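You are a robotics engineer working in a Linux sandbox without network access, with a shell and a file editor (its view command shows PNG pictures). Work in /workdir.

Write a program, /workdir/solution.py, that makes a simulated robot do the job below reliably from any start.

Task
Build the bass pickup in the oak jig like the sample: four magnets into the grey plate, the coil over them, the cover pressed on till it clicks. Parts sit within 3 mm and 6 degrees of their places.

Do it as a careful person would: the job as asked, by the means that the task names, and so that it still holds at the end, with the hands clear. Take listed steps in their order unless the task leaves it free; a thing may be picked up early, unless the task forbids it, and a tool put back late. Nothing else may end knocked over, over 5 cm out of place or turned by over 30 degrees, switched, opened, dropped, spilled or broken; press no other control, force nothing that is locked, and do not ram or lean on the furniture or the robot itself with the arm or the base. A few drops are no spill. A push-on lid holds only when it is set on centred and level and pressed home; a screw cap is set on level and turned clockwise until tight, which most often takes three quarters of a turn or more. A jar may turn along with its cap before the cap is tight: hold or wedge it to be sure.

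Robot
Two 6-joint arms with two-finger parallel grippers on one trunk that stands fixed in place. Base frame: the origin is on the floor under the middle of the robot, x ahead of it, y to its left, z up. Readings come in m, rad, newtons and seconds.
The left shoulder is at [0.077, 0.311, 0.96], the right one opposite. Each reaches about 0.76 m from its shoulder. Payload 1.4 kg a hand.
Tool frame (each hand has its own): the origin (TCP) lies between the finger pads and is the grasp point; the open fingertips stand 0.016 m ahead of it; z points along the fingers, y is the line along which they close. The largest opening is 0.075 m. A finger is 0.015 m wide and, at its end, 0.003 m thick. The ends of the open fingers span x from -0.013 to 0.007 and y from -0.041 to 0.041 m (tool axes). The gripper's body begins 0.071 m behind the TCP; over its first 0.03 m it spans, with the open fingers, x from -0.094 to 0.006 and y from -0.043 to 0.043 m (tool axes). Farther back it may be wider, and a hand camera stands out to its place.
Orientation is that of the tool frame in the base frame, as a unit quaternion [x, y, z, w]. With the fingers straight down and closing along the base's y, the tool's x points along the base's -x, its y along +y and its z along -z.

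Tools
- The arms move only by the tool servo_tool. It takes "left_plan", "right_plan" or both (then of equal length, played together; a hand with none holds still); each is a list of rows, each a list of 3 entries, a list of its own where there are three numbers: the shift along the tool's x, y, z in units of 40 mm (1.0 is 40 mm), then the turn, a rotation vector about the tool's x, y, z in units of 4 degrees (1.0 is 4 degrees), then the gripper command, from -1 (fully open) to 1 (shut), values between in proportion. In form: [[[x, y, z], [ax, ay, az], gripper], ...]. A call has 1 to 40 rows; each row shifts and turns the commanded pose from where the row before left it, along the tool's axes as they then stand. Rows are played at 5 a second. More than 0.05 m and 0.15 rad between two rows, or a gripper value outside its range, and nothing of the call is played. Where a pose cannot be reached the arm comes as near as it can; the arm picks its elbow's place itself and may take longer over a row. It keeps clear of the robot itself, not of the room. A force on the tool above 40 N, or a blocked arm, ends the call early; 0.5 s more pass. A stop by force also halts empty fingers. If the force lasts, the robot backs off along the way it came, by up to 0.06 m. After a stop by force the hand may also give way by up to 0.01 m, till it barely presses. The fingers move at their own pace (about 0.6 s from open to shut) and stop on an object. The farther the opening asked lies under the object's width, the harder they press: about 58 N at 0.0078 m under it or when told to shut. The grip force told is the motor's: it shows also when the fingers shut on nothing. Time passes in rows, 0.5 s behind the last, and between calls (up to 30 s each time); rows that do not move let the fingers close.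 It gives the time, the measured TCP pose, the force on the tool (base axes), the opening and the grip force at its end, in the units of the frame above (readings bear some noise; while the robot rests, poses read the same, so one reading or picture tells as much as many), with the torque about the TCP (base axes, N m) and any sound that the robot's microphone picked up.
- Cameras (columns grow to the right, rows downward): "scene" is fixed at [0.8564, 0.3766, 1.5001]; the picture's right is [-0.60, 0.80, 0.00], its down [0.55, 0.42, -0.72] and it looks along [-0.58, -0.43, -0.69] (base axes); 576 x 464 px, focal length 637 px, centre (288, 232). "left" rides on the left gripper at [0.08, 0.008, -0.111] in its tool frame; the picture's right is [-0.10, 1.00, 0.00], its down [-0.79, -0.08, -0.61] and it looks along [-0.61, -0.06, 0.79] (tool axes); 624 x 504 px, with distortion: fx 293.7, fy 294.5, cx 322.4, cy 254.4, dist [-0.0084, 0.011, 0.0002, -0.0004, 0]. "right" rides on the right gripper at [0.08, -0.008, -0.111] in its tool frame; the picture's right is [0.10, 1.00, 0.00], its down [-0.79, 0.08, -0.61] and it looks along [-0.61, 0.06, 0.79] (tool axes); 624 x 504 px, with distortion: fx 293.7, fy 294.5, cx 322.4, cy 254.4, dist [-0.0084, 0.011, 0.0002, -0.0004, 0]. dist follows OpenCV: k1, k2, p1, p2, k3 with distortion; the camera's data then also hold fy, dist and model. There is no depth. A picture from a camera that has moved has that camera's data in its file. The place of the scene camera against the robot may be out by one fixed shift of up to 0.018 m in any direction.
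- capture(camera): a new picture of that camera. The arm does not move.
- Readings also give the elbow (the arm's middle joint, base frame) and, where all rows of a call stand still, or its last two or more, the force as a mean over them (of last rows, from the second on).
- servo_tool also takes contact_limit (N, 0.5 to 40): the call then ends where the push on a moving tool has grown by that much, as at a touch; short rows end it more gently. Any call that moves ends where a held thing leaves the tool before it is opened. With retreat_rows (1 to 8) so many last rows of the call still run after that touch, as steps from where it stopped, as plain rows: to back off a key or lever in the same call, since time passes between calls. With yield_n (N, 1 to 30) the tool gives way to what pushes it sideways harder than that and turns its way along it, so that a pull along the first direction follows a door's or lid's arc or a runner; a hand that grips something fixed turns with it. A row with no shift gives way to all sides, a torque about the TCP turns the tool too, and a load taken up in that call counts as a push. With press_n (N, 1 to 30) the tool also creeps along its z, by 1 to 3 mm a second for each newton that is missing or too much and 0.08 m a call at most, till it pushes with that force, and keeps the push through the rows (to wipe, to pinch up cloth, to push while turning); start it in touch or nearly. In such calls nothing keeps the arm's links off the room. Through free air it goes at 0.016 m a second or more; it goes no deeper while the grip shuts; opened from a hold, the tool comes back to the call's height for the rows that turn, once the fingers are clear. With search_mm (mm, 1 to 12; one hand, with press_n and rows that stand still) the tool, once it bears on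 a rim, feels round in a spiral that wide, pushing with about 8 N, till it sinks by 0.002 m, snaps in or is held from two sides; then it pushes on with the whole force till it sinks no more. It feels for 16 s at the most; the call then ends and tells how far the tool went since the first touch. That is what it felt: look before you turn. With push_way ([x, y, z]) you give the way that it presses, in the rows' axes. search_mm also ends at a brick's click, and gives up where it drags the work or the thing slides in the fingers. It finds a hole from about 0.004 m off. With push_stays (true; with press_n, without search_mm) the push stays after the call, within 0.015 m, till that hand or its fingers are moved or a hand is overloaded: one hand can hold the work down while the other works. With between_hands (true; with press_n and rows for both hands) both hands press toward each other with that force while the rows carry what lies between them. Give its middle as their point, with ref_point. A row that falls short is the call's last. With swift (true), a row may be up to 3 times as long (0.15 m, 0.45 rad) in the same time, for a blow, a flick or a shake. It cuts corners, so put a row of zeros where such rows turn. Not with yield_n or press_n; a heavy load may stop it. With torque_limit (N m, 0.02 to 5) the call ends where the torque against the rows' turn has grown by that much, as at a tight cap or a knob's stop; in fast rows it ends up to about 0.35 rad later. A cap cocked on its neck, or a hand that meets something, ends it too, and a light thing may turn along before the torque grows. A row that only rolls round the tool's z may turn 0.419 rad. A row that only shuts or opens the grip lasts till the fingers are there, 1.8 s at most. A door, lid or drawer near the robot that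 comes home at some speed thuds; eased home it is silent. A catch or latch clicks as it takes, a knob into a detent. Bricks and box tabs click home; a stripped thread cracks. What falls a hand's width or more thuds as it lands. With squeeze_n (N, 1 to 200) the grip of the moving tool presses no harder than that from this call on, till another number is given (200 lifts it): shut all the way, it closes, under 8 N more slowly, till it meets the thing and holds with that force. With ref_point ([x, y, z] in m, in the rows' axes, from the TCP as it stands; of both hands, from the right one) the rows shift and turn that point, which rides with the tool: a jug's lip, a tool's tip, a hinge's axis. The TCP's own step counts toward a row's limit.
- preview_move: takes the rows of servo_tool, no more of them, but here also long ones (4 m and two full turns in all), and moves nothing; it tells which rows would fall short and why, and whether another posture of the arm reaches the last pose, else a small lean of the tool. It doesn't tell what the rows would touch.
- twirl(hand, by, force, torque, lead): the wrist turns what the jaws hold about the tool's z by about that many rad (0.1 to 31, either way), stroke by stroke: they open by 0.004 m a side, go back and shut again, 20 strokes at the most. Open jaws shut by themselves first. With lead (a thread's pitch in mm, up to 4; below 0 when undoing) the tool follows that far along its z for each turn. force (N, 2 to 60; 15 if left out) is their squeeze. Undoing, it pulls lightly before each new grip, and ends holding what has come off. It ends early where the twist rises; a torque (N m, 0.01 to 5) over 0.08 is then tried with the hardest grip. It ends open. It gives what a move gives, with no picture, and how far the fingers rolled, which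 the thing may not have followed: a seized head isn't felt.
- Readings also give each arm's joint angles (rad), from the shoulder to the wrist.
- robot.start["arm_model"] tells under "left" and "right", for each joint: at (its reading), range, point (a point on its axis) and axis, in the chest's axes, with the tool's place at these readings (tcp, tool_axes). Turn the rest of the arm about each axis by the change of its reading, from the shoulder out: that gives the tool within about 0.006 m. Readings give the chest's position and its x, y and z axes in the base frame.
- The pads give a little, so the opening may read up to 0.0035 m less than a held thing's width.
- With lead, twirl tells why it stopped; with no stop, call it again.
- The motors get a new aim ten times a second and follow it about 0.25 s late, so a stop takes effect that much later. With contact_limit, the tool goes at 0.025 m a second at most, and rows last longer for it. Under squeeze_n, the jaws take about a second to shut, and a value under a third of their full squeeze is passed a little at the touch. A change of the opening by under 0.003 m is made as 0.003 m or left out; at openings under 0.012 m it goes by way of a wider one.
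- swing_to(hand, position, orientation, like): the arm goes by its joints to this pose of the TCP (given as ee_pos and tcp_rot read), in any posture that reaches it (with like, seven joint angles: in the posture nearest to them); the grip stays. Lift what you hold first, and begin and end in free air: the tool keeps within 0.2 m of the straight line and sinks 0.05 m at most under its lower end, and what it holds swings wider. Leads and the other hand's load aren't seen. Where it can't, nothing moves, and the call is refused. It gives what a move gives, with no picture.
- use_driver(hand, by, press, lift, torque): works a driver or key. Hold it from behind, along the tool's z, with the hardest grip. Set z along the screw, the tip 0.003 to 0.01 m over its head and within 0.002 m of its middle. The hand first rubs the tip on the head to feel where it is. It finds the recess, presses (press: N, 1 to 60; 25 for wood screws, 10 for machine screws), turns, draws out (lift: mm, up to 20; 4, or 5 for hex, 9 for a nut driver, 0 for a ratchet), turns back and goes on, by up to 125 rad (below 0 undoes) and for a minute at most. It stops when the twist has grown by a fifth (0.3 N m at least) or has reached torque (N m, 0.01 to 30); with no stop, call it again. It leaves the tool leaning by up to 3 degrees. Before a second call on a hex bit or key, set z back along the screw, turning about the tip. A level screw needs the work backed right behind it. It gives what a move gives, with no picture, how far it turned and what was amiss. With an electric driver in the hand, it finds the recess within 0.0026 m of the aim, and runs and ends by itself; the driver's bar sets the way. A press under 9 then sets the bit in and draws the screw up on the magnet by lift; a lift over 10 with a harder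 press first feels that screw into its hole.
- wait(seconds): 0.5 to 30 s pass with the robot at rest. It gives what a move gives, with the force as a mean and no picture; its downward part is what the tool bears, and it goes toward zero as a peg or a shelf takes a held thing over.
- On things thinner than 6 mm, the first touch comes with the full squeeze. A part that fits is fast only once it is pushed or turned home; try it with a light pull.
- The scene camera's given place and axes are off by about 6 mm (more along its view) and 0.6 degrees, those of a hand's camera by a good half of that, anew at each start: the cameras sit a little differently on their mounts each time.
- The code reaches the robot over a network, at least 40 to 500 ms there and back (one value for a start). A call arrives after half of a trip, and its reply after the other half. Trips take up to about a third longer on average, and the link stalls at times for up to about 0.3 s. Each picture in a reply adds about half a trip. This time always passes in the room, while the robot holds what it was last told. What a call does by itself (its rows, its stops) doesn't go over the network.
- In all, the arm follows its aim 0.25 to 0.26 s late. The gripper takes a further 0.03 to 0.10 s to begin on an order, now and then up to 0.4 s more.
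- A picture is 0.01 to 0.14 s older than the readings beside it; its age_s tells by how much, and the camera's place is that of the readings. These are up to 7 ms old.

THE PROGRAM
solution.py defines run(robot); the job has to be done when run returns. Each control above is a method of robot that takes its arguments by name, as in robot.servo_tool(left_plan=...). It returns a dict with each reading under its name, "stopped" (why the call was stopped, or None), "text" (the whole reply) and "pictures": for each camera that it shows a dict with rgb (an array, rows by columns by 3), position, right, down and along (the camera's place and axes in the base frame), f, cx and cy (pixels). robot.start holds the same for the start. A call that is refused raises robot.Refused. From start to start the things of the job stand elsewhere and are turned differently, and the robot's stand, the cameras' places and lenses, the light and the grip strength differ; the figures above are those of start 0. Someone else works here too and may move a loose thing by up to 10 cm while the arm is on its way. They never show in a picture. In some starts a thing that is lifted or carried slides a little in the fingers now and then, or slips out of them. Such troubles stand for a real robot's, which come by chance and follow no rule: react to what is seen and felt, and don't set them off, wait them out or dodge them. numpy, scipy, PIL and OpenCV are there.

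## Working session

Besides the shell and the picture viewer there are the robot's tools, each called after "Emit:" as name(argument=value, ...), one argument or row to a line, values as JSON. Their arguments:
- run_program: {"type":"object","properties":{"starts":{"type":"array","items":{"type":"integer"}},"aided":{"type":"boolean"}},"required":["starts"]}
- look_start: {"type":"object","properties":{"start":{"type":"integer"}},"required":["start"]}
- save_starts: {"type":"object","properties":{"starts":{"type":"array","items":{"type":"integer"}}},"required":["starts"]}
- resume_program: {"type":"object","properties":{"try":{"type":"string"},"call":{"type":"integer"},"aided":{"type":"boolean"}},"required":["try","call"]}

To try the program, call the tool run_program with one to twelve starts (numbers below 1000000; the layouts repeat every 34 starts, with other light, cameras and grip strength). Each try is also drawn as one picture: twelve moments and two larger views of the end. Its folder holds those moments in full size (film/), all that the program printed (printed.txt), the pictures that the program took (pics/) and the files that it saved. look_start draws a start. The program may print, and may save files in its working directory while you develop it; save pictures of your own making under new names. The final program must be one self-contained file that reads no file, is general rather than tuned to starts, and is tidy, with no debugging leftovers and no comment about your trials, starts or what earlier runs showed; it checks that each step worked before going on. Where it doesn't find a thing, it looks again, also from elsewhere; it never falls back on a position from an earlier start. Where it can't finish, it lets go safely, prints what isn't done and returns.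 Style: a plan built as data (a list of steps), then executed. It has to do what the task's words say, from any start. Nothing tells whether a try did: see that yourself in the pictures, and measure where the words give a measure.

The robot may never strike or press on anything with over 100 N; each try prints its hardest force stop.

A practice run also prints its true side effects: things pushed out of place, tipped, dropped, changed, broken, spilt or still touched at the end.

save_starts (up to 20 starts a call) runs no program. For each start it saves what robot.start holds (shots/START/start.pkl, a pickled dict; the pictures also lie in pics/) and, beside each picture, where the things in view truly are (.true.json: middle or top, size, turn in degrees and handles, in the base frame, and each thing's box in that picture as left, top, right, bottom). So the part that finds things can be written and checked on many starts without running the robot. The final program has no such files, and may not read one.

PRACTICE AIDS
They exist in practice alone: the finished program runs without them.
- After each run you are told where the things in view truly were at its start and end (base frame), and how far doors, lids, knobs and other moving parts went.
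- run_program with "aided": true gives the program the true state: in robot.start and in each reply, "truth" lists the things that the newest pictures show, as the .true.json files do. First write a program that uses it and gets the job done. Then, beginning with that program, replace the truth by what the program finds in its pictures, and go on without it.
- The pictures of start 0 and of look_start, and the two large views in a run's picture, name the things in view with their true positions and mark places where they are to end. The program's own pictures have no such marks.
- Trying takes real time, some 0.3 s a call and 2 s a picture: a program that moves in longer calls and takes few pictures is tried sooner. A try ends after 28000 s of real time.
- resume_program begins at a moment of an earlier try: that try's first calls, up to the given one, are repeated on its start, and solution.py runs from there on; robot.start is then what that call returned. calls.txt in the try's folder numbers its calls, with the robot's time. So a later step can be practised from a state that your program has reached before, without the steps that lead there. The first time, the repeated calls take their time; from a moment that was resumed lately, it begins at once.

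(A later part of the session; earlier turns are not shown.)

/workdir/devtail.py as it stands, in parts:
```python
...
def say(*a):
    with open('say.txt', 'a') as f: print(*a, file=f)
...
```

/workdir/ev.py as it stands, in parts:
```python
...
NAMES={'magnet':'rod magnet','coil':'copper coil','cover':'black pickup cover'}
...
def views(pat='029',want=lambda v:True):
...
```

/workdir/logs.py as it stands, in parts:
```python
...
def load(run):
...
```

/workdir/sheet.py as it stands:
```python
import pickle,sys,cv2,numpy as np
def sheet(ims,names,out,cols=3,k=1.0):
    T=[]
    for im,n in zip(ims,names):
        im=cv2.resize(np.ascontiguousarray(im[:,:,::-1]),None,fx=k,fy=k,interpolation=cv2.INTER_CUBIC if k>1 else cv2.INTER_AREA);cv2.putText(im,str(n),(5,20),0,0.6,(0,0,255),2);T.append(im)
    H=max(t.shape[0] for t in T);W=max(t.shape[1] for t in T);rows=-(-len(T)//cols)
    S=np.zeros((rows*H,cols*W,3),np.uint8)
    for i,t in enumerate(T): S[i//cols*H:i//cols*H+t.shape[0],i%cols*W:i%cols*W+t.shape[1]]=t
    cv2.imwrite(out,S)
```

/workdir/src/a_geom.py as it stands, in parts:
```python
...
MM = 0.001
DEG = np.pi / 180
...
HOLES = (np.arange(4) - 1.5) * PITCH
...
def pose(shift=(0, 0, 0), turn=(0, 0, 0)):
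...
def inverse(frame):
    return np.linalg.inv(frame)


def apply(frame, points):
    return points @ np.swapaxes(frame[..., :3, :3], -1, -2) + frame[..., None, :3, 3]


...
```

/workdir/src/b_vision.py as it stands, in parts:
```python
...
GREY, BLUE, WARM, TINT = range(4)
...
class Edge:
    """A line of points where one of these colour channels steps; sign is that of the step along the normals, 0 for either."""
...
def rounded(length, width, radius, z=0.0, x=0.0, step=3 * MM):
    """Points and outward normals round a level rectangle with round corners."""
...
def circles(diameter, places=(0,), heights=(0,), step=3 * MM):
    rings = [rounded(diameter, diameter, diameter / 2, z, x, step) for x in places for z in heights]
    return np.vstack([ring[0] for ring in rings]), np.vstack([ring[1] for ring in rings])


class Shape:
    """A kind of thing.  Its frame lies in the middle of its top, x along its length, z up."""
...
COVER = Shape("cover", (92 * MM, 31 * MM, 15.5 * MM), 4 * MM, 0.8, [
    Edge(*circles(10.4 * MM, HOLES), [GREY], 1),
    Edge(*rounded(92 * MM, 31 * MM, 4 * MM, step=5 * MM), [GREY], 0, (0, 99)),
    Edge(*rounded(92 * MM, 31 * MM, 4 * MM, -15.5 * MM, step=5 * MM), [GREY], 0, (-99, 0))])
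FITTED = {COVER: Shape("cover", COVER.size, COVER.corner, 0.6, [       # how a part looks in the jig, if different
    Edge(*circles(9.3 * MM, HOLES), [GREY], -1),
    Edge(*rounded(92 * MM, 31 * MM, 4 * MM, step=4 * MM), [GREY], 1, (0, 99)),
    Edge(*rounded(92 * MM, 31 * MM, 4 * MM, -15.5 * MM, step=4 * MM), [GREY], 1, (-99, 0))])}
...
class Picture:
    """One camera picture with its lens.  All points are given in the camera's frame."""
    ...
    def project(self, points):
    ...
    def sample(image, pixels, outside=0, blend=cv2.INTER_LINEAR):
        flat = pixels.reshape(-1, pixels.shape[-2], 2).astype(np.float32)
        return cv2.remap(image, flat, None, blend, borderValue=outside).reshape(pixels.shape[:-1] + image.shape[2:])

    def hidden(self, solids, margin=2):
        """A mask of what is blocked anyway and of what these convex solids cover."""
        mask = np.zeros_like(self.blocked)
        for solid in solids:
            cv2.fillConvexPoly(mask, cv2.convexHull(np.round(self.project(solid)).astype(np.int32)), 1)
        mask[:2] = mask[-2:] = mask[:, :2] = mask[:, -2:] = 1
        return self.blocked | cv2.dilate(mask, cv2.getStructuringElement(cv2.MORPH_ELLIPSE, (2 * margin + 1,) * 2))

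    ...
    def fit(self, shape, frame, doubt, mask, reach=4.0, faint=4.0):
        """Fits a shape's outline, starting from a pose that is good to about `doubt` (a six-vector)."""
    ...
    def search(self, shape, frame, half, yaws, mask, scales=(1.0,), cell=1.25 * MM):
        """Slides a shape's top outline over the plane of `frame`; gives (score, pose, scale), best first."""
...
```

```bash
cd /workdir && cat logs.py dump.py ev.py replay.py; cat src/c_world.py; sed -n 1,50p src/a_geom.py
```

```text
import pickle,os
def load(run):
    d='/workdir/runs/'+run
    if os.path.exists(d+'/log.pkl'): return pickle.load(open(d+'/log.pkl','rb'))
    L=[]
    with open(d+'/log.stream','rb') as f:
        try:
            while True: L.append(pickle.load(f))
        except (EOFError,pickle.UnpicklingError): pass
    return L[0],L[1:]
import sys,pickle,os,time
# dump.py RUN solution : replays a run and stores the state at every observe()
run=sys.argv[1];sys.path.insert(0,'/workdir');from logs import load;st,L=load(run)
class End(BaseException): pass
class Fake:
    class Refused(Exception): pass
    start=st;i=0
    def __getattr__(s,name):
        def call(**kw):
            if s.i>=len(L): raise End('log ends')
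            n,k,r=L[s.i];s.i+=1
            if n!=name: raise End(f'diverged at {s.i}: {n} vs {name}')
            if isinstance(r,str): raise s.Refused(r)
            return r
        return call
os.makedirs('/tmp/dmp%d'%os.getpid(),exist_ok=True);SOL=os.path.abspath(sys.argv[2]);os.chdir('/tmp/dmp%d'%os.getpid())
G={'__name__':'sol'};exec(compile(open(SOL).read(),'sol','exec'),G);G['say']=lambda *a:None
F=Fake();out=[];_o=G['Lookout'].observe
def observe(s,arm,*a,**k):
    v=_o(s,arm,*a,**k)
    out.append(dict(i=F.i,hand=arm.hand,camera=v.camera,tool=v.tool,mount=arm.calibration.mount.copy(),opening=arm.opening,jig=s.jig and s.jig.pose,anchored=s.jig in v.sightings,
      things=[(t.shape.name,t.pose) for t in s.things],fitted={k:t.pose for k,t in s.fitted.items()},caller=sys._getframe(1).f_code.co_name,
      load=arm.load and (arm.load.shape.name,arm.load.seat.copy(),None)))
    return v
G['Lookout'].observe=observe
try: G['_run'](G['Tap'](F))
except End as e: print(e)
pickle.dump(out,open(f'/workdir/runs/{run}/views.pkl','wb'));print(run,len(out))
import pickle,glob,numpy as np
src=''.join(open(f).read() for f in sorted(glob.glob('/workdir/src/[a-g]_*.py')))
exec(compile(src,'src','exec'));say=lambda *a:None
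np.set_printoptions(precision=2,suppress=True,linewidth=200)
NAMES={'magnet':'rod magnet','coil':'copper coil','cover':'black pickup cover'}
SH={'magnet':MAGNET,'coil':COIL,'cover':COVER,'jig':JIG,'sample':SAMPLE}
class Blk:
    def __init__(s,v): s.opening=v['opening'];s.calibration=type('C',(),{'mount':v['mount']})
def views(pat='029',want=lambda v:True):
    for d in sorted(glob.glob('/workdir/runs/%s*/views.pkl'%pat)):
        V=pickle.load(open(d,'rb'));from logs import load;st,L=load(d.split('/')[-2])
        for v in V:
            if not want(v): continue
            r=L[v['i']-1][2];p=Picture(r['pictures'][v['hand']]);Arm.block(Blk(v),p)
            v['run']=d.split('/')[-2];yield v,p,r.get('truth',[])
        del L
import sys,pickle,os,time,runpy
run=sys.argv[1];sys.path.insert(0,'/workdir');from logs import load;st,L=load(run)
class End(BaseException): pass
class Fake:
    class Refused(Exception): pass
    start=st;i=0
    def __getattr__(s,name):
        def call(**kw):
            if s.i>=len(L) or (len(sys.argv)>2 and s.i>=int(sys.argv[2])): raise End('log ends')
            n,k,r=L[s.i];s.i+=1
            if n!=name: raise End(f'diverged at {s.i}: {n} vs {name}')
            if isinstance(r,str): raise s.Refused(r)
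            return r
        return call
os.makedirs('/workdir/rp',exist_ok=True);os.chdir('/workdir/rp')
if os.path.exists('say.txt'): os.remove('say.txt')
G={'__name__':'sol'};exec(compile(open('/workdir/solution.py').read(),'/workdir/solution.py','exec'),G)
JOBS=[]
_i=G['Job'].__init__
def init(s,r): _i(s,r);JOBS.append(s)
G['Job'].__init__=init
LAST=[];_ob=G["Lookout"].observe
def ob(s,*a,**k):
    v=_ob(s,*a,**k);LAST.append(v);del LAST[:-6];return v
G["Lookout"].observe=ob
t=time.time()
try: G['_run'](G['Tap'](Fake()))
except End as e: print(e)
except G['Trouble'] as e: print('Trouble',e)
print('cpu',round(time.time()-t,1));job=JOBS[0]
if len(sys.argv)>3: globals().update({k:v for k,v in G.items() if not k.startswith('__')});exec(open('/workdir/'+sys.argv[3]).read())

# ---------------------------------------------------------------- what is known of the arms and the parts

class Calibration:
    """How the true pose of one hand follows from its joint readings."""

    # Joint zeros, sag of the three lifting joints, play in the joints, the arm's foot, the tool's seat.
    ZERO, SAG, PLAY, FOOT, SEAT = np.s_[0:6], np.s_[6:9], np.s_[9:15], np.s_[15:21], np.s_[21:27]
    USUAL = np.r_[np.zeros(6), -0.015, -0.06, -0.08, np.array([2.8, 1.1, 0, 0, 1.6, 0]) * 1e-3, np.zeros(12)]
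    DOUBT = np.r_[[0.04] * 6, 0.02, 0.035, 0.05, [0.001] * 6, [0.004] * 3, [2 * MM] * 3, [0.005] * 3, [1.5 * MM] * 3]

    def __init__(self, chain, mount):
        self.chain = chain
        self.mount = mount      # the camera in the tool frame
        self.errors = self.USUAL.copy()

    def levers(self, joints):
        """How much the wrist rises for a turn of each lifting joint."""
        tool, slope = self.chain.jacobian(joints)
        moves = adjoint(pose((0.043, 0, 0.13))) @ slope
        return (tool[..., None, 2, :3] @ moves[..., 3:, 1:4])[..., 0, :]

    def bent(self, joints, pull):
        change = self.errors[self.ZERO] + self.errors[self.PLAY] * pull + 0 * joints
        change[..., 1:4] += self.errors[self.SAG] * self.levers(joints)
        return change

    def foot(self):
        origin = pose(self.chain.points[0])
        return origin @ motion(self.errors[self.FOOT]) @ inverse(origin)

    def tool(self, joints, pull=0.0):
        return self.foot() @ self.chain.forward(joints + self.bent(joints, pull)) @ motion(self.errors[self.SEAT])

    def slope(self, joints, pull):
        """The tool's motion in its own axes for a change of each error."""
        tool, turns = self.chain.jacobian(joints + self.bent(joints, pull))
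        return np.concatenate([turns, turns[..., 1:4] * self.levers(joints)[..., None, :], turns * pull[..., None, :],
                               adjoint(inverse(tool) @ pose(self.chain.points[0])), np.eye(6) + 0 * turns], -1)

    def joints(self, tool, near=None, pull=0.0):
        """The readings at which the tool truly has this pose; NaN where it is out of reach."""
        true = self.chain.solve(inverse(self.foot()) @ tool @ inverse(motion(self.errors[self.SEAT])), near)
        known = np.nan_to_num(true)
        return true - self.bent(known - self.bent(known, pull), pull)


class Thing:
    """Something that rests level on the bench."""

    def __init__(self, shape, frame):
        self.shape = shape
        self.place = np.array([yaw_of(frame), frame[0, 3], frame[1, 3]])
        self.top = frame[2, 3]

    @property
    def pose(self):
        return level((*self.place[1:], self.top), self.place[0])


class View:
    """A picture of a hand camera, the readings at that time, and the things measured in it."""

    def __init__(self, picture, calibration, joints, pull, loose=1.0):
        self.picture, self.calibration, self.joints, self.pull = picture, calibration, joints, pull
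        self.stray = np.zeros(6)    # what the calibration does not explain of this one pose
        self.doubt = loose * np.array([0.0015] * 3 + [0.4 * MM] * 3)
        self.sightings = {}
        self.hints = {}             # by shape, what a search of the whole picture gave

    @property
    def tool(self):
        return self.calibration.tool(self.joints, self.pull) @ motion(self.stray)

    @property
    def camera(self):
        return self.tool @ self.calibration.mount


class World:
    """Adjusts the calibrations and the places of the things to all views at once."""

    FIRST, LATEST = 12, 36      # how many of the first and of the latest views are kept

    def __init__(self):
        self.views = []
        self.cost = 0.0

    def adjust(self, rounds=3):
        views = [view for view in self.views if view.sightings]
        arms = list(dict.fromkeys(view.calibration for view in views))
        things = list(dict.fromkeys(thing for view in views for thing in view.sightings))
        blocks = ([(arm, arm.errors, arm.USUAL, arm.DOUBT) for arm in arms]
                  + [(thing, thing.place, thing.place.copy(), [0.01 if thing.shape.round else 1, 1, 1]) for thing in things]
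                  + [(view, view.stray, 0, view.doubt) for view in views])
        ends = np.cumsum([0] + [len(block[1]) for block in blocks])
        span = {block[0]: np.arange(a, b) for block, a, b in zip(blocks, ends, ends[1:])}
        firm = 1 / np.concatenate([block[3] for block in blocks] or [[]])
        for _ in range(rounds if views else 0):
            strayed = np.concatenate([values - usual for _, values, usual, _ in blocks]) * firm
            matrix, pressure, cost = np.diag(firm ** 2), strayed * firm, strayed @ strayed
            for arm in arms:
                own = [view for view in views if view.calibration is arm]
                joints, pull, stray = (np.array(part) for part in zip(*((v.joints, v.pull, v.stray) for v in own)))
                tools, slopes = arm.tool(joints, pull) @ motion(stray), arm.slope(joints, pull)
                index, seen, sights = zip(*((i, *entry) for i, v in enumerate(own) for entry in v.sightings.items()))
                places = np.array([(*thing.place, thing.top) for thing in seen])
                in_tool = inverse(tools[list(index)]) @ level(places[:, 1:], places[:, 0])
                misses = as_six(inverse(arm.mount @ np.array([sight.pose for sight in sights])) @ in_tool)
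                for i, thing, sight, miss, by_tool, frame in zip(index, seen, sights, misses, -adjoint(inverse(in_tool)),
                                                                 level((0, 0, 0), -places[:, 0])):
                    rows = sight.slope @ np.c_[by_tool @ slopes[i], adjoint(frame)[:, 2:5], by_tool]
                    misfit = sight.slope @ miss + sight.misfit
                    columns = np.r_[span[arm], span[thing], span[own[i]]]
                    matrix[np.ix_(columns, columns)] += rows.T @ rows
                    pressure[columns] += rows.T @ misfit
                    cost += misfit @ misfit
            step = -np.linalg.solve(matrix, pressure)
            self.cost = cost + step @ pressure
            for owner, values, _, _ in blocks:
                values += step[span[owner]]
            if np.abs(step).max() < 0.002:
                break

    def accept(self, view, thing, sighting, limit=40.0):
        """Takes a sighting in, unless it contradicts the others."""
        if view not in self.views:
            self.views.append(view)
            if len(self.views) > self.FIRST + self.LATEST:
                del self.views[self.FIRST]
                self.adjust()
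        before, place = self.cost, thing.place.copy()
        vague = sighting.slope * [0.02, 0.006, 0.002, 0.1 * MM, 0.1 * MM, 0.5 * MM]     # the shapes are not exact
        soften = np.linalg.inv(np.linalg.cholesky(np.eye(6) + vague @ vague.T))
        view.sightings[thing] = replace(sighting, slope=soften @ sighting.slope, misfit=soften @ sighting.misfit)
        self.adjust(5)
        if self.cost < before + limit:
            return True
        del view.sightings[thing]
        view.stray[:], thing.place[:], self.cost = 0, place, before
        self.adjust(5)
        return False

"""Builds the bass pickup in its jig: four magnets into the plate, the coil over them, the cover on top.

The arms read their own pose only roughly, so every picture of a hand camera is used twice: to place
the parts and to refine a model of that arm's errors.  Lengths are in metres, angles in radians, poses
are 4 x 4 matrices, and small motions are (turn, shift) six-vectors.
"""
import functools
import itertools
from collections import Counter
from dataclasses import dataclass, replace
from typing import Callable

import cv2
import numpy as np
from scipy.spatial.transform import Rotation

MM = 0.001
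DEG = np.pi / 180
HANDS = ("right", "left")
TABLE = 0.800               # height of the bench top
PLATE = TABLE + 21 * MM     # height of the grey plate's face
PITCH = 19 * MM             # from hole to hole
HOLES = (np.arange(4) - 1.5) * PITCH
HOLE_DEPTH = 5 * MM
WIDE = 75 * MM              # largest opening of the fingers
RETRIES = 3                 # how often a step that failed is tried again


class Trouble(Exception):
    """A step did not work out."""


# ---------------------------------------------------------------- geometry

def pose(shift=(0, 0, 0), turn=(0, 0, 0)):
    shift, turn = np.broadcast_arrays(np.asarray(shift, float), np.asarray(turn, float))
    out = np.zeros(shift.shape[:-1] + (4, 4))
    out[..., :3, :3] = Rotation.from_rotvec(turn.reshape(-1, 3).copy()).as_matrix().reshape(turn.shape + (3,))
    out[..., :3, 3] = shift
    out[..., 3, 3] = 1
    return out


def motion(six):
    return pose(six[..., 3:], six[..., :3])


def as_six(frame):
    turn = Rotation.from_matrix(frame[..., :3, :3].reshape(-1, 3, 3)).as_rotvec()
    return np.concatenate([turn.reshape(frame.shape[:-2] + (3,)), frame[..., :3, 3]], -1)
```

```bash
cd /workdir && (for s in 210 213 215; do python3 dump.py 032_start$s old/sol_032.py; done 2>&1 | tail -3) & (cd /workdir; for s in 218 220 222; do python3 dump.py 032_start$s old/sol_032.py; done 2>&1 | tail -3); wait; ls /workdir/runs/*/views.pkl | wc -l; ls /workdir/old
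```

```text
032_start210 83
032_start213 102
032_start215 79
the right arm was stopped on its way
Not done: press the cover till it clicks
032_start222 154
22
f_job_022.py
sol_029.py
sol_031.py
sol_032.py
```

```bash
cd /workdir && cat > t22.py <<'E'
# collect views in which the cover lies free in the jig
from ev import *
out=[]
for v,p,T in views('0',lambda v:v['jig'] is not None and v['load'] is None and v['anchored'] and len(v['fitted'])>=4 or (v['caller']=='look_at' and v['load'] is None and v['anchored'] and v['i']>200)):
    c=[t for t in T if t['name']==NAMES['cover']]
    if not c or c[0]['centre'][2]<0.825 or c[0]['centre'][2]>0.834: continue
    out.append((v,p.__dict__,T))
pickle.dump(out,open('cov.pkl','wb'));print(len(out))
E
python3 t22.py && cat > t23.py <<'E'
from ev import *
D=pickle.load(open('cov.pkl','rb'))
import re
def pic(d): p=Picture.__new__(Picture);p.__dict__.update(d);return p
def shape(holes=None,outer=True):
    e=[]
    if holes: e.append(holes)
    if outer: e+=[Edge(*rounded(92*MM,31*MM,4*MM,step=2.5*MM),[GREY,WARM],1,(0,99)),Edge(*rounded(92*MM,31*MM,4*MM,-15.5*MM,step=2.5*MM),[GREY,WARM],1,(-99,0))]
    return Shape('cover',COVER.size,COVER.corner,0.6,e)
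V={'old':FITTED[COVER],'outer':shape(),'holes':shape(Edge(*circles(11*MM,HOLES),[GREY],1))}
for v,d,T in D:
    p=pic(d);c=[t for t in T if t['name']==NAMES['cover']][0]
    m=re.search(r'plate \[(\S+), (\S+), ',open('runs/%s/say.txt'%v['run']).read());pl=np.array(m.groups(),float)
    mags=[t['centre'] for t in T if t['name']==NAMES['magnet']]
    true=np.array(c['centre'][:2])*1000-pl
    cam=(inverse(v['jig'])@v['camera'])[:3,3]*1000
    s='%s #%d %s true %s z%d cam %s |'%(v['run'],v['i'],v['caller'][:4],true.round(0),round(c['centre'][2]*1000)-829,cam.round(0))
    for k,sh in V.items():
        frame=inverse(v['camera'])@v['jig']@pose((0,0,17*MM))
        f=p.fit(sh,frame,np.array([0.005]*3+[2*MM,2*MM,0.3*MM]) if 0 else np.array([0.005,0.005,0.02,3*MM,2*MM,0.5*MM]),p.hidden([]),6)
        o=(inverse(v['jig'])@v['camera']@f.pose)
        s+=' %s %.1f %.1f (%.2f)'%(k,o[0,3]*1000,-o[1,3]*1000,f.found)
    if v['caller']=='look_at': print(s)
E
python3 t23.py
```

```text
92
029_start136 #282 look true [1. 0.] z1 cam [ 84.   7. 212.] | old 1.1 0.3 (0.65) outer 2.6 -0.4 (0.76) holes 0.9 0.4 (0.76)
029_start136 #286 look true [1. 0.] z1 cam [-50.   4. 233.] | old -0.1 0.4 (0.73) outer -1.2 -0.2 (0.81) holes -0.1 0.1 (0.68)
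029_start136 #288 look true [1. 0.] z1 cam [-11. 160. 161.] | old 0.3 0.0 (0.80) outer 0.2 0.2 (0.93) holes 0.2 0.0 (0.77)
029_start141 #376 look true [0. 1.] z1 cam [ -9.   5. 227.] | old 0.4 0.0 (0.70) outer 0.2 0.2 (0.82) holes 0.4 0.2 (0.77)
029_start141 #378 look true [0. 1.] z1 cam [ 78.  42. 217.] | old 1.0 0.1 (0.80) outer 0.8 0.6 (0.87) holes 1.0 0.5 (0.65)
029_start146 #363 look true [0. 0.] z1 cam [ 31.  40. 227.] | old 0.7 -0.5 (0.92) outer 0.7 -0.5 (0.97) holes 0.7 -0.5 (0.81)
029_start156 #281 look true [0. 0.] z1 cam [-10.   6. 228.] | old 0.1 0.1 (0.77) outer 0.1 0.5 (0.83) holes 0.1 0.4 (0.80)
029_start159 #350 look true [0. 0.] z1 cam [ -6.   7. 230.] | old 0.4 0.1 (0.68) outer 0.1 0.7 (0.87) holes 0.3 0.3 (0.66)
029_start159 #353 look true [0. 0.] z1 cam [ 66.  56. 216.] | old 0.7 -0.2 (0.85) outer 0.2 0.5 (0.91) holes 0.3 0.4 (0.68)
029_start166 #332 look true [0. 0.] z1 cam [ 30.  37. 232.] | old 0.6 -0.2 (0.91) outer 0.3 0.0 (0.96) holes 0.4 -0.1 (0.87)
031_start206 #279 look true [0. 0.] z1 cam [-45.   6. 233.] | old 0.1 -0.1 (0.81) outer 0.0 0.3 (0.93) holes 0.0 0.2 (0.88)
031_start208 #244 look true [0. 0.] z1 cam [ -9.   7. 232.] | old -0.0 0.1 (0.74) outer -0.2 -0.5 (0.67) holes 0.1 0.2 (0.85)
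031_start211 #269 look true [1. 1.] z1 cam [ -8.   7. 238.] | old 0.3 0.3 (0.77) outer -0.4 -0.7 (0.84) holes 0.3 0.2 (0.86)
031_start212 #226 look true [0. 1.] z1 cam [ -6.   9. 235.] | old 0.4 0.1 (0.76) outer -0.4 -0.8 (0.81) holes 0.4 0.3 (0.90)
031_start215 #283 look true [0. 0.] z1 cam [ -7.   5. 226.] | old 0.1 -0.3 (0.61) outer -0.0 -0.5 (0.82) holes 0.1 -0.4 (0.79)
031_start216 #273 look true [0. 0.] z1 cam [ -6.   9. 236.] | old 0.2 -0.1 (0.70) outer -0.4 -0.8 (0.82) holes 0.2 -0.2 (0.75)
031_start217 #291 look true [1. 1.] z1 cam [ -6.   9. 229.] | old 0.3 -0.3 (0.62) outer -0.2 -0.9 (0.86) holes 0.3 -0.7 (0.68)
031_start219 #268 look true [0. 0.] z1 cam [  8.   9. 233.] | old -0.1 -0.3 (0.56) outer 0.9 -1.0 (0.74) holes -0.1 -0.4 (0.60)
032_start210 #283 look true [0. 0.] z1 cam [ 43.  10. 207.] | old -0.1 -0.1 (0.68) outer 1.4 -0.5 (0.78) holes 0.1 -0.1 (0.72)
032_start213 #361 look true [0. 0.] z1 cam [-48.   4. 208.] | old 0.1 -0.4 (0.67) outer -0.3 -0.4 (0.88) holes 0.1 -0.3 (0.86)
032_start215 #270 look true [-1. -1.] z1 cam [ -7.   6. 203.] | old -0.5 -0.5 (0.79) outer -0.4 -0.3 (0.92) holes -0.5 -0.4 (0.85)
032_start218 #390 look true [0. 3.] z2 cam [ -8.   6. 204.] | old 0.6 0.1 (0.64) outer 2.7 -0.3 (0.93) holes 2.6 -0.3 (0.80)
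032_start218 #417 look true [1. 1.] z2 cam [ -7.   7. 203.] | old 1.1 0.5 (0.65) outer 0.5 -0.5 (0.87) holes 1.0 0.4 (0.79)
032_start218 #445 look true [1. 0.] z2 cam [ -9.   7. 204.] | old 0.6 0.9 (0.50) outer 0.3 -0.2 (0.82) holes 0.4 0.7 (0.83)
032_start218 #473 look true [1. 0.] z2 cam [ -9.   5. 208.] | old 0.6 0.8 (0.52) outer 0.3 -0.0 (0.84) holes 0.5 0.6 (0.78)
032_start220 #342 look true [1. 1.] z1 cam [ -6.  11. 204.] | old 0.4 0.1 (0.62) outer 0.1 -0.3 (0.38) holes 0.3 0.2 (0.84)
032_start222 #428 look true [-1.  3.] z2 cam [-41.  19. 192.] | old 1.8 -1.0 (0.35) outer -1.7 -1.4 (0.77) holes -1.7 -1.4 (0.48)
032_start222 #452 look true [2. 4.] z2 cam [-41.  21. 202.] | old 1.7 1.0 (0.43) outer -1.6 1.5 (0.71) holes -1.5 1.5 (0.45)
032_start222 #457 look true [2. 4.] z2 cam [-110.  109.  144.] | old 0.9 0.6 (0.57) outer 3.4 1.5 (1.00) holes 3.5 1.6 (0.83)
032_start222 #478 look true [3. 3.] z2 cam [-43.  21. 200.] | old 2.5 2.4 (0.38) outer -1.7 2.8 (0.44) holes -1.4 2.7 (0.46)
032_start222 #504 look true [3. 4.] z2 cam [-40.  20. 205.] | old 3.2 2.5 (0.52) outer -1.4 2.5 (0.74) holes -1.4 2.4 (0.46)
032_start222 #517 look true [3. 4.] z2 cam [-176.  206.  229.] | old 0.8 0.6 (0.80) outer 3.1 2.3 (1.00) holes 3.4 2.6 (0.77)
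032_start222 #533 look true [3. 4.] z2 cam [  6.  43. 213.] | old 2.8 2.0 (0.57) outer 3.6 1.9 (0.89) holes 3.5 1.8 (0.62)
032_start222 #539 look true [3. 4.] z2 cam [-116.  308.  257.] | old 1.1 -0.2 (0.94) outer 2.9 1.7 (1.00) holes 4.6 3.9 (0.84)
032_start222 #561 look true [3. 4.] z2 cam [  8.  42. 211.] | old 2.9 2.0 (0.58) outer 3.6 1.8 (0.91) holes 3.6 1.8 (0.62)
032_start222 #569 look true [3. 4.] z2 cam [-40.  20. 192.] | old 1.2 1.7 (0.22) outer -1.4 1.9 (0.24) holes -1.2 2.6 (0.46)
```

```bash
cd /workdir && cat > t24.py <<'E'
from ev import *
from sheet import sheet
import sys
D=pickle.load(open('cov.pkl','rb'))
def pic(d): p=Picture.__new__(Picture);p.__dict__.update(d);return p
ims=[];nm=[]
for v,d,T in D:
    key='%s#%d'%(v['run'][-3:],v['i'])
    if key in sys.argv[1:]:
        p=pic(d);fr=inverse(v['camera'])@v['jig']@pose((0,0,17*MM))
        xs,ys=np.arange(-56,56,0.18)*MM,np.arange(24,-24,-0.18)*MM
        px=p.project(apply(fr,np.stack(np.broadcast_arrays(xs,ys[:,None],0.0),-1)))
        ims.append(p.sample(p.rgb,px,0,cv2.INTER_CUBIC));nm.append(key)
sheet(ims,nm,'view/a.png',2,1)
E
python3 t24.py 222#428 222#457 222#533 218#390 220#342 219#268 136#282 208#244
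```

```text
(no output)
```

View /workdir/view/a.png

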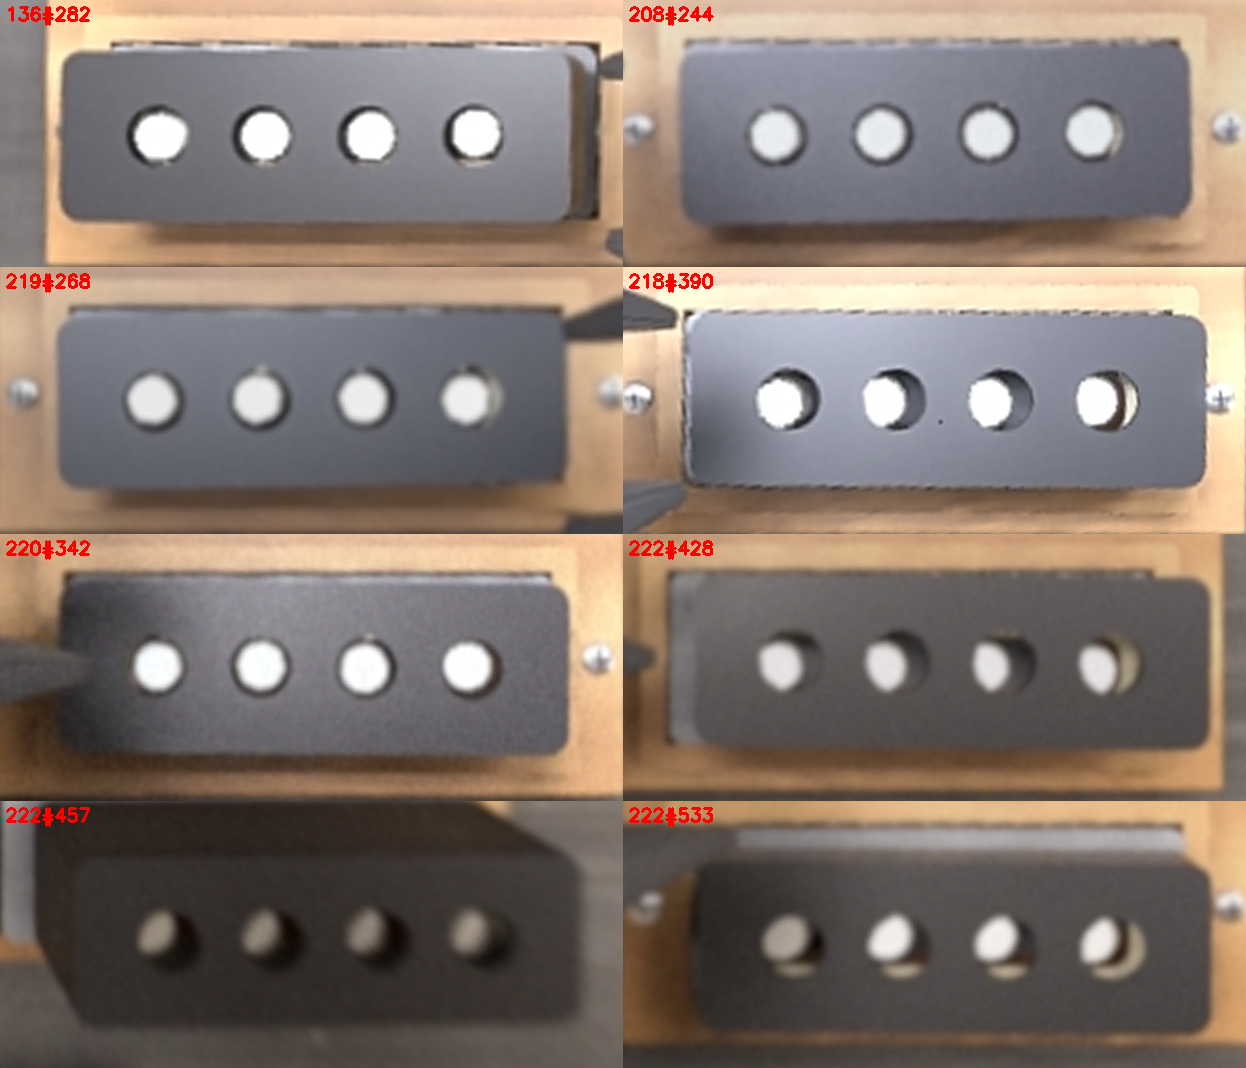

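```bash
cd /workdir && cat > t23.py <<'E'
from ev import *
D=pickle.load(open('cov.pkl','rb'))
import re,sys
def pic(d): p=Picture.__new__(Picture);p.__dict__.update(d);return p
def shape(holes=None,ch=[GREY]):
    e=[]
    if holes: e.append(holes)
    e+=[Edge(*rounded(92*MM,31*MM,4*MM,step=3*MM),ch,1,(0,99)),Edge(*rounded(92*MM,31*MM,4*MM,-15.5*MM,step=3*MM),ch,1,(-99,0))]
    return Shape('cover',COVER.size,COVER.corner,0.6,e)
V={'g':shape(Edge(*circles(11.2*MM,HOLES),[GREY],1)),'gw':shape(Edge(*circles(11.2*MM,HOLES),[GREY],1),[GREY,WARM])}
E={}
for v,d,T in D:
    p=pic(d);c=[t for t in T if t['name']==NAMES['cover']][0]
    m=re.search(r'plate \[(\S+), (\S+), ',open('runs/%s/say.txt'%v['run']).read());pl=np.array(m.groups(),float)
    true=np.array(c['centre'][:2])*1000-pl
    cam=(inverse(v['jig'])@v['camera'])[:3,3]*1000
    s='%s #%d %s true %s z%d cam %s |'%(v['run'][-3:],v['i'],v['caller'][:4],true[::-1].round(0),round(c['centre'][2]*1000)-829,cam.round(0));bad=0
    for k,sh in V.items():
      for se in (0,1):
        frame=inverse(v['camera'])@v['jig']@pose((0,0,17*MM));mask=p.hidden([]);sc=0
        if se:
            ms=p.search(sh,frame,(7*MM,7*MM),np.arange(-6,7,3)*DEG,mask)
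            if not ms: s+=' none';continue
            sc,frame,_=ms[0]
        f=p.fit(sh,frame,np.array([0.015]*3+[2*MM]*3),mask)
        o=(inverse(v['jig'])@v['camera']@f.pose)
        c0=(inverse(v['jig'])@v['camera'])[:3,3];q=c0+(o[:3,3]-c0)*(17*MM-c0[2])/(o[2,3]-c0[2])
        e=np.array([q[0]*1000-true[1],-q[1]*1000-true[0]]);E.setdefault((k,se,v['caller']),[]).append(e);bad|=np.abs(e).max()>1.3
        s+=' %s%d %.1f %.1f (%.2f %.2f)'%(k,se,q[0]*1000,-q[1]*1000,sc,f.found)
    if v['caller']=='look_at' and (bad or len(sys.argv)>1): print(s)
for k,e in E.items(): print(k,len(e),np.mean(e,0),np.std(e,0),np.abs(e).max(0))
E
python3 t23.py
```

```text
136 #282 look true [0. 1.] z1 cam [ 84.   7. 212.] | g0 0.9 0.3 (0.00 0.61) g1 -8.2 1.8 (0.28 0.16) gw0 0.9 0.5 (0.00 0.76) gw1 0.9 0.5 (0.48 0.76)
141 #376 look true [1. 0.] z1 cam [ -9.   5. 227.] | g0 0.4 -0.0 (0.00 0.57) g1 -8.0 5.1 (0.26 0.25) gw0 0.5 0.2 (0.00 0.76) gw1 -8.9 0.2 (0.44 0.44)
141 #378 look true [1. 0.] z1 cam [ 78.  42. 217.] | g0 1.0 0.5 (0.00 0.59) g1 -8.3 0.7 (0.35 0.39) gw0 1.0 0.5 (0.00 0.65) gw1 -8.4 0.6 (0.43 0.45)
146 #363 look true [0. 0.] z1 cam [ 31.  40. 227.] | g0 0.7 -0.5 (0.00 0.80) g1 0.7 -0.6 (0.29 0.78) gw0 0.7 -0.5 (0.00 0.79) gw1 -8.6 -0.4 (0.39 0.44)
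156 #281 look true [0. 0.] z1 cam [-10.   6. 228.] | g0 0.1 0.2 (0.00 0.65) g1 -9.1 3.0 (0.29 0.17) gw0 0.2 0.3 (0.00 0.80) gw1 -9.2 0.4 (0.42 0.37)
159 #350 look true [0. 0.] z1 cam [ -6.   7. 230.] | g0 0.3 0.3 (0.00 0.61) g1 -8.6 4.5 (0.28 0.26) gw0 0.3 0.3 (0.00 0.68) gw1 -9.1 -0.0 (0.45 0.42)
159 #353 look true [0. 0.] z1 cam [ 66.  56. 216.] | g0 0.4 0.4 (0.00 0.66) g1 -8.8 0.3 (0.34 0.44) gw0 0.4 0.3 (0.00 0.66) gw1 -8.8 0.3 (0.42 0.44)
166 #332 look true [0. 0.] z1 cam [ 30.  37. 232.] | g0 0.4 -0.1 (0.00 0.86) g1 -5.7 0.2 (0.31 0.41) gw0 0.5 -0.1 (0.00 0.89) gw1 -4.8 -0.9 (0.40 0.43)
206 #279 look true [0. 0.] z1 cam [-45.   6. 233.] | g0 0.0 0.0 (0.00 0.72) none gw0 0.0 0.2 (0.00 0.87) gw1 -9.3 0.2 (0.42 0.47)
208 #244 look true [0. 0.] z1 cam [ -9.   7. 232.] | g0 0.0 0.1 (0.00 0.70) g1 0.1 4.4 (0.25 0.25) gw0 0.0 0.1 (0.00 0.86) gw1 0.0 0.1 (0.46 0.84)
212 #226 look true [1. 0.] z1 cam [ -6.   9. 235.] | g0 0.4 0.1 (0.00 0.75) none gw0 0.4 0.2 (0.00 0.90) gw1 -9.1 -0.8 (0.42 0.45)
215 #283 look true [0. 0.] z1 cam [ -7.   5. 226.] | g0 0.1 -0.4 (0.00 0.69) g1 0.3 1.9 (0.31 0.28) gw0 0.1 -0.4 (0.00 0.84) gw1 0.1 -0.4 (0.47 0.84)
217 #291 look true [1. 1.] z1 cam [ -6.   9. 229.] | g0 0.4 -0.7 (0.00 0.50) g1 0.5 4.0 (0.25 0.26) gw0 0.4 -0.7 (0.00 0.72) gw1 -9.1 -0.8 (0.42 0.46)
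219 #268 look true [0. 0.] z1 cam [  8.   9. 233.] | g0 -0.1 -0.4 (0.00 0.51) none gw0 -0.1 -0.3 (0.00 0.67) gw1 9.4 -1.0 (0.45 0.39)
215 #270 look true [-1. -1.] z1 cam [ -7.   6. 203.] | g0 -0.5 -0.4 (0.00 0.74) g1 8.8 0.3 (0.28 0.23) gw0 -0.5 -0.4 (0.00 0.86) gw1 8.9 -0.2 (0.42 0.43)
218 #417 look true [1. 1.] z2 cam [ -7.   7. 203.] | g0 1.0 0.4 (0.00 0.73) g1 1.0 3.8 (0.27 0.30) gw0 1.0 0.5 (0.00 0.89) none
218 #445 look true [0. 1.] z2 cam [ -9.   7. 204.] | g0 0.5 0.8 (0.00 0.66) g1 0.3 4.2 (0.25 0.29) gw0 0.4 0.7 (0.00 0.85) none
220 #342 look true [1. 1.] z1 cam [ -6.  11. 204.] | g0 0.3 0.1 (0.00 0.68) none gw0 0.3 0.2 (0.00 0.84) gw1 -9.0 -0.7 (0.43 0.33)
222 #428 look true [ 3. -1.] z2 cam [-41.  19. 192.] | g0 -1.5 -1.1 (0.00 0.31) g1 -8.4 0.8 (0.26 0.14) gw0 -1.2 -1.2 (0.00 0.48) gw1 3.2 -0.9 (0.46 0.66)
222 #452 look true [4. 2.] z2 cam [-41.  21. 202.] | g0 -1.3 2.1 (0.00 0.40) g1 -8.5 2.5 (0.32 0.43) gw0 -0.9 1.3 (0.00 0.42) gw1 -8.4 1.6 (0.43 0.43)
222 #457 look true [4. 2.] z2 cam [-110.  109.  144.] | g0 3.0 1.3 (0.00 0.80) g1 -5.3 -5.3 (0.28 0.33) gw0 3.0 1.3 (0.00 0.80) gw1 2.9 1.3 (0.54 0.80)
222 #478 look true [3. 3.] z2 cam [-43.  21. 200.] | g0 -2.3 -2.5 (0.00 0.25) g1 -7.8 2.7 (0.29 0.31) gw0 -0.6 -2.0 (0.00 0.26) gw1 -7.8 2.7 (0.44 0.43)
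222 #504 look true [4. 3.] z2 cam [-40.  20. 205.] | g0 -1.4 -2.5 (0.00 0.24) g1 -8.0 2.7 (0.25 0.29) gw0 -0.7 -2.2 (0.00 0.25) gw1 -8.1 2.5 (0.43 0.46)
222 #517 look true [4. 3.] z2 cam [-176.  206.  229.] | g0 4.4 3.6 (0.00 0.72) g1 -5.9 -6.3 (0.27 0.45) gw0 4.4 3.6 (0.00 0.72) gw1 4.4 3.7 (0.44 0.72)
222 #533 look true [4. 3.] z2 cam [  6.  43. 213.] | g0 3.3 1.9 (0.00 0.55) g1 -7.9 2.3 (0.38 0.46) gw0 3.3 1.9 (0.00 0.57) gw1 -7.9 2.3 (0.45 0.46)
222 #539 look true [4. 3.] z2 cam [-116.  308.  257.] | g0 4.4 4.6 (0.00 0.83) none gw0 4.4 4.6 (0.00 0.83) gw1 4.5 4.8 (0.29 0.80)
222 #561 look true [4. 3.] z2 cam [  8.  42. 211.] | g0 2.2 1.8 (0.00 0.45) g1 -7.7 2.3 (0.39 0.46) gw0 3.4 1.9 (0.00 0.59) gw1 -7.7 2.2 (0.46 0.46)
222 #569 look true [4. 3.] z2 cam [-40.  20. 192.] | g0 -1.2 -2.3 (0.00 0.26) g1 -7.6 2.6 (0.29 0.30) gw0 -0.4 -1.9 (0.00 0.28) gw1 -7.6 2.7 (0.46 0.43)
('g', 0, 'fit') 14 [-0.66  0.01] [0.83 0.58] [2.18 1.35]
('gw', 0, 'fit') 14 [-0.65 -0.01] [0.78 0.44] [2.19 0.9 ]
('gw', 1, 'fit') 14 [-1.31 -0.1 ] [5.48 0.67] [10.08  1.73]
('g', 0, 'look_at') 36 [-0.76 -0.65] [1.84 1.56] [5.38 5.54]
('g', 1, 'look_at') 24 [-6.19  0.59] [5.85 3.2 ] [12.45  9.31]
('gw', 0, 'look_at') 36 [-0.6  -0.62] [1.58 1.46] [4.86 5.2 ]
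('gw', 1, 'look_at') 32 [-4.69 -0.29] [6.21 0.72] [12.36  1.83]
('g', 0, 'aim_at') 42 [-0.05 -0.38] [0.62 0.54] [1.81 1.33]
('g', 1, 'aim_at') 33 [ 0.27 -1.3 ] [3.71 3.56] [ 8.7  10.91]
('gw', 0, 'aim_at') 42 [-0.03 -0.41] [0.6  0.53] [1.97 1.33]
('gw', 1, 'aim_at') 36 [ 2.05 -0.45] [4.56 0.53] [9.37 1.43]
('g', 1, 'fit') 13 [-1.14  0.72] [5.93 0.95] [9.17 2.16]src:377: RuntimeWarning: divide by zero encountered in log
src:377: RuntimeWarning: invalid value encountered in log
src:380: RuntimeWarning: invalid value encountered in multiply
src:380: RuntimeWarning: invalid value encountered in add
src:380: RuntimeWarning: invalid value encountered in divide
src:381: RuntimeWarning: invalid value encountered in divide
```

```bash
cd /workdir && cat > t23.py <<'E'
from ev import *
D=pickle.load(open('cov.pkl','rb'))
import re,sys,time
def pic(d): p=Picture.__new__(Picture);p.__dict__.update(d);return p
def shape(holes=None,ch=[GREY],step=3):
    e=[]
    if holes: e.append(holes)
    e+=[Edge(*rounded(92*MM,31*MM,4*MM,step=step*MM),ch,1,(0,99)),Edge(*rounded(92*MM,31*MM,4*MM,-15.5*MM,step=step*MM),ch,1,(-99,0))]
    return Shape('cover',COVER.size,COVER.corner,0.6,e)
V={'gw':shape(Edge(*circles(11.2*MM,HOLES),[GREY],1),[GREY,WARM],4),'gw2':shape(Edge(*circles(11.2*MM,HOLES,step=2*MM),[GREY],1),[GREY,WARM],4)}
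E={};t0=time.time()
for v,d,T in D:
    p=pic(d);c=[t for t in T if t['name']==NAMES['cover']][0]
    m=re.search(r'plate \[(\S+), (\S+), ',open('runs/%s/say.txt'%v['run']).read());pl=np.array(m.groups(),float)
    true=np.array(c['centre'][:2])*1000-pl
    cam=(inverse(v['jig'])@v['camera'])[:3,3]*1000
    s='%s #%d %s true %s z%d cam %s |'%(v['run'][-3:],v['i'],v['caller'][:4],true[::-1].round(0),round(c['centre'][2]*1000)-829,cam.round(0));bad=0
    if v['caller']!='look_at': continue
    for k,sh in V.items():
        frame=inverse(v['camera'])@v['jig']@pose((0,0,17*MM));mask=p.hidden([]);sc=0
        F=[p.fit(sh,frame@pose((x*MM,y*MM,0)),np.array([0.015]*3+[2*MM]*3),mask) for x in (0,-3,3) for y in (0,-2,2)]
        f=max(F,key=lambda f:f.found)
        o=(inverse(v['jig'])@v['camera']@f.pose)
        c0=(inverse(v['jig'])@v['camera'])[:3,3];q=c0+(o[:3,3]-c0)*(17*MM-c0[2])/(o[2,3]-c0[2])
        e=np.array([q[0]*1000-true[1],-q[1]*1000-true[0]]);E.setdefault((k,v['caller']),[]).append(e);bad|=np.abs(e).max()>1.3 or f.found<0.65
        others=max([g.found for g in F if np.linalg.norm((g.pose-f.pose)[:2,3])>1.5*MM]+[0])
        s+=' %s %.1f %.1f (%.2f vs %.2f)'%(k,q[0]*1000,-q[1]*1000,f.found,others)
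    if v['caller']=='look_at' and (bad or len(sys.argv)>1): print(s)
for k,e in E.items(): print(k,len(e),np.mean(e,0),np.std(e,0),np.abs(e).max(0))
print(time.time()-t0)
E
python3 t23.py 1 | cut -c1-150
```

```text
136 #282 look true [0. 1.] z1 cam [ 84.   7. 212.] | gw 0.9 0.5 (0.78 vs 0.00) gw2 0.9 0.5 (0.79 vs 0.00)
136 #286 look true [0. 1.] z1 cam [-50.   4. 233.] | gw -0.0 0.6 (0.87 vs 0.00) gw2 -0.0 0.6 (0.86 vs 0.00)
136 #288 look true [0. 1.] z1 cam [-11. 160. 161.] | gw 0.2 0.5 (0.74 vs 0.00) gw2 0.2 0.6 (0.73 vs 0.00)
141 #376 look true [1. 0.] z1 cam [ -9.   5. 227.] | gw 0.5 0.2 (0.75 vs 0.00) gw2 0.4 0.2 (0.75 vs 0.00)
141 #378 look true [1. 0.] z1 cam [ 78.  42. 217.] | gw 1.0 0.5 (0.62 vs 0.33) gw2 1.0 0.5 (0.60 vs 0.00)
146 #363 look true [0. 0.] z1 cam [ 31.  40. 227.] | gw 0.7 -0.5 (0.78 vs 0.00) gw2 0.7 -0.6 (0.75 vs 0.00)
156 #281 look true [0. 0.] z1 cam [-10.   6. 228.] | gw 0.1 0.3 (0.82 vs 0.00) gw2 0.1 0.3 (0.82 vs 0.00)
159 #350 look true [0. 0.] z1 cam [ -6.   7. 230.] | gw 0.3 0.1 (0.69 vs 0.00) gw2 0.3 0.1 (0.67 vs 0.00)
159 #353 look true [0. 0.] z1 cam [ 66.  56. 216.] | gw 0.4 0.4 (0.63 vs 0.00) gw2 0.5 0.3 (0.62 vs 0.00)
166 #332 look true [0. 0.] z1 cam [ 30.  37. 232.] | gw 0.5 -0.1 (0.88 vs 0.00) gw2 0.5 -0.1 (0.84 vs 0.00)
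206 #279 look true [0. 0.] z1 cam [-45.   6. 233.] | gw 0.0 0.2 (0.87 vs 0.00) gw2 0.0 0.1 (0.86 vs 0.00)
208 #244 look true [0. 0.] z1 cam [ -9.   7. 232.] | gw 0.0 0.1 (0.88 vs 0.00) gw2 0.0 0.1 (0.88 vs 0.00)
211 #269 look true [1. 1.] z1 cam [ -8.   7. 238.] | gw 0.3 0.2 (0.91 vs 0.00) gw2 0.3 0.2 (0.92 vs 0.00)
212 #226 look true [1. 0.] z1 cam [ -6.   9. 235.] | gw 0.4 0.2 (0.92 vs 0.00) gw2 0.4 0.2 (0.91 vs 0.00)
215 #283 look true [0. 0.] z1 cam [ -7.   5. 226.] | gw 0.1 -0.3 (0.81 vs 0.00) gw2 0.1 -0.3 (0.75 vs 0.00)
216 #273 look true [0. 0.] z1 cam [ -6.   9. 236.] | gw 0.2 -0.1 (0.81 vs 0.00) gw2 0.2 -0.1 (0.82 vs 0.00)
217 #291 look true [1. 1.] z1 cam [ -6.   9. 229.] | gw 0.4 -0.1 (0.70 vs 0.00) gw2 0.4 -0.2 (0.73 vs 0.00)
219 #268 look true [0. 0.] z1 cam [  8.   9. 233.] | gw -0.1 -0.2 (0.71 vs 0.00) gw2 -0.1 -0.2 (0.73 vs 0.00)
210 #283 look true [0. 0.] z1 cam [ 43.  10. 207.] | gw 0.2 -0.1 (0.77 vs 0.00) gw2 0.2 -0.1 (0.78 vs 0.00)
213 #361 look true [0. 0.] z1 cam [-48.   4. 208.] | gw 0.0 -0.3 (0.88 vs 0.00) gw2 0.0 -0.3 (0.88 vs 0.00)
215 #270 look true [-1. -1.] z1 cam [ -7.   6. 203.] | gw -0.5 -0.5 (0.85 vs 0.00) gw2 -0.5 -0.5 (0.85 vs 0.00)
218 #390 look true [3. 0.] z2 cam [ -8.   6. 204.] | gw 2.5 -0.3 (0.75 vs 0.37) gw2 2.5 -0.2 (0.73 vs 0.00)
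218 #417 look true [1. 1.] z2 cam [ -7.   7. 203.] | gw 1.0 0.5 (0.89 vs 0.53) gw2 1.0 0.4 (0.87 vs 0.00)
218 #445 look true [0. 1.] z2 cam [ -9.   7. 204.] | gw 0.4 0.7 (0.85 vs 0.00) gw2 0.5 0.7 (0.84 vs 0.00)
218 #473 look true [0. 1.] z2 cam [ -9.   5. 208.] | gw 0.5 0.8 (0.85 vs 0.00) gw2 0.5 0.8 (0.83 vs 0.00)
220 #342 look true [1. 1.] z1 cam [ -6.  11. 204.] | gw 0.3 0.1 (0.86 vs 0.00) gw2 0.3 0.1 (0.85 vs 0.00)
222 #428 look true [ 3. -1.] z2 cam [-41.  19. 192.] | gw 3.2 -0.9 (0.62 vs 0.42) gw2 3.2 -0.8 (0.59 vs 0.37)
222 #452 look true [4. 2.] z2 cam [-41.  21. 202.] | gw 3.3 1.6 (0.61 vs 0.38) gw2 3.3 1.6 (0.60 vs 0.36)
222 #457 look true [4. 2.] z2 cam [-110.  109.  144.] | gw 3.0 1.3 (0.78 vs 0.35) gw2 2.9 1.3 (0.75 vs 0.32)
222 #478 look true [3. 3.] z2 cam [-43.  21. 200.] | gw 4.0 2.9 (0.62 vs 0.35) gw2 3.9 2.9 (0.59 vs 0.34)
222 #504 look true [4. 3.] z2 cam [-40.  20. 205.] | gw 3.8 2.6 (0.62 vs 0.37) gw2 3.7 2.6 (0.58 vs 0.36)
222 #517 look true [4. 3.] z2 cam [-176.  206.  229.] | gw 4.5 3.5 (0.69 vs 0.43) gw2 4.7 3.7 (0.69 vs 0.39)
222 #533 look true [4. 3.] z2 cam [  6.  43. 213.] | gw 3.3 2.0 (0.57 vs 0.35) gw2 3.4 2.0 (0.50 vs 0.32)
222 #539 look true [4. 3.] z2 cam [-116.  308.  257.] | gw 4.4 4.7 (0.81 vs 0.53) gw2 4.6 4.7 (0.84 vs 0.51)
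222 #561 look true [4. 3.] z2 cam [  8.  42. 211.] | gw 3.5 2.0 (0.56 vs 0.36) gw2 3.6 1.8 (0.49 vs 0.33)
222 #569 look true [4. 3.] z2 cam [-40.  20. 192.] | gw 4.1 2.8 (0.62 vs 0.35) gw2 4.0 2.9 (0.59 vs 0.34)
('gw', 'look_at') 36 [ 0.02 -0.17] [0.49 0.53] [0.98 1.69]
('gw2', 'look_at') 36 [ 0.03 -0.17] [0.5  0.56] [1.07 1.75]
3.305826187133789
```

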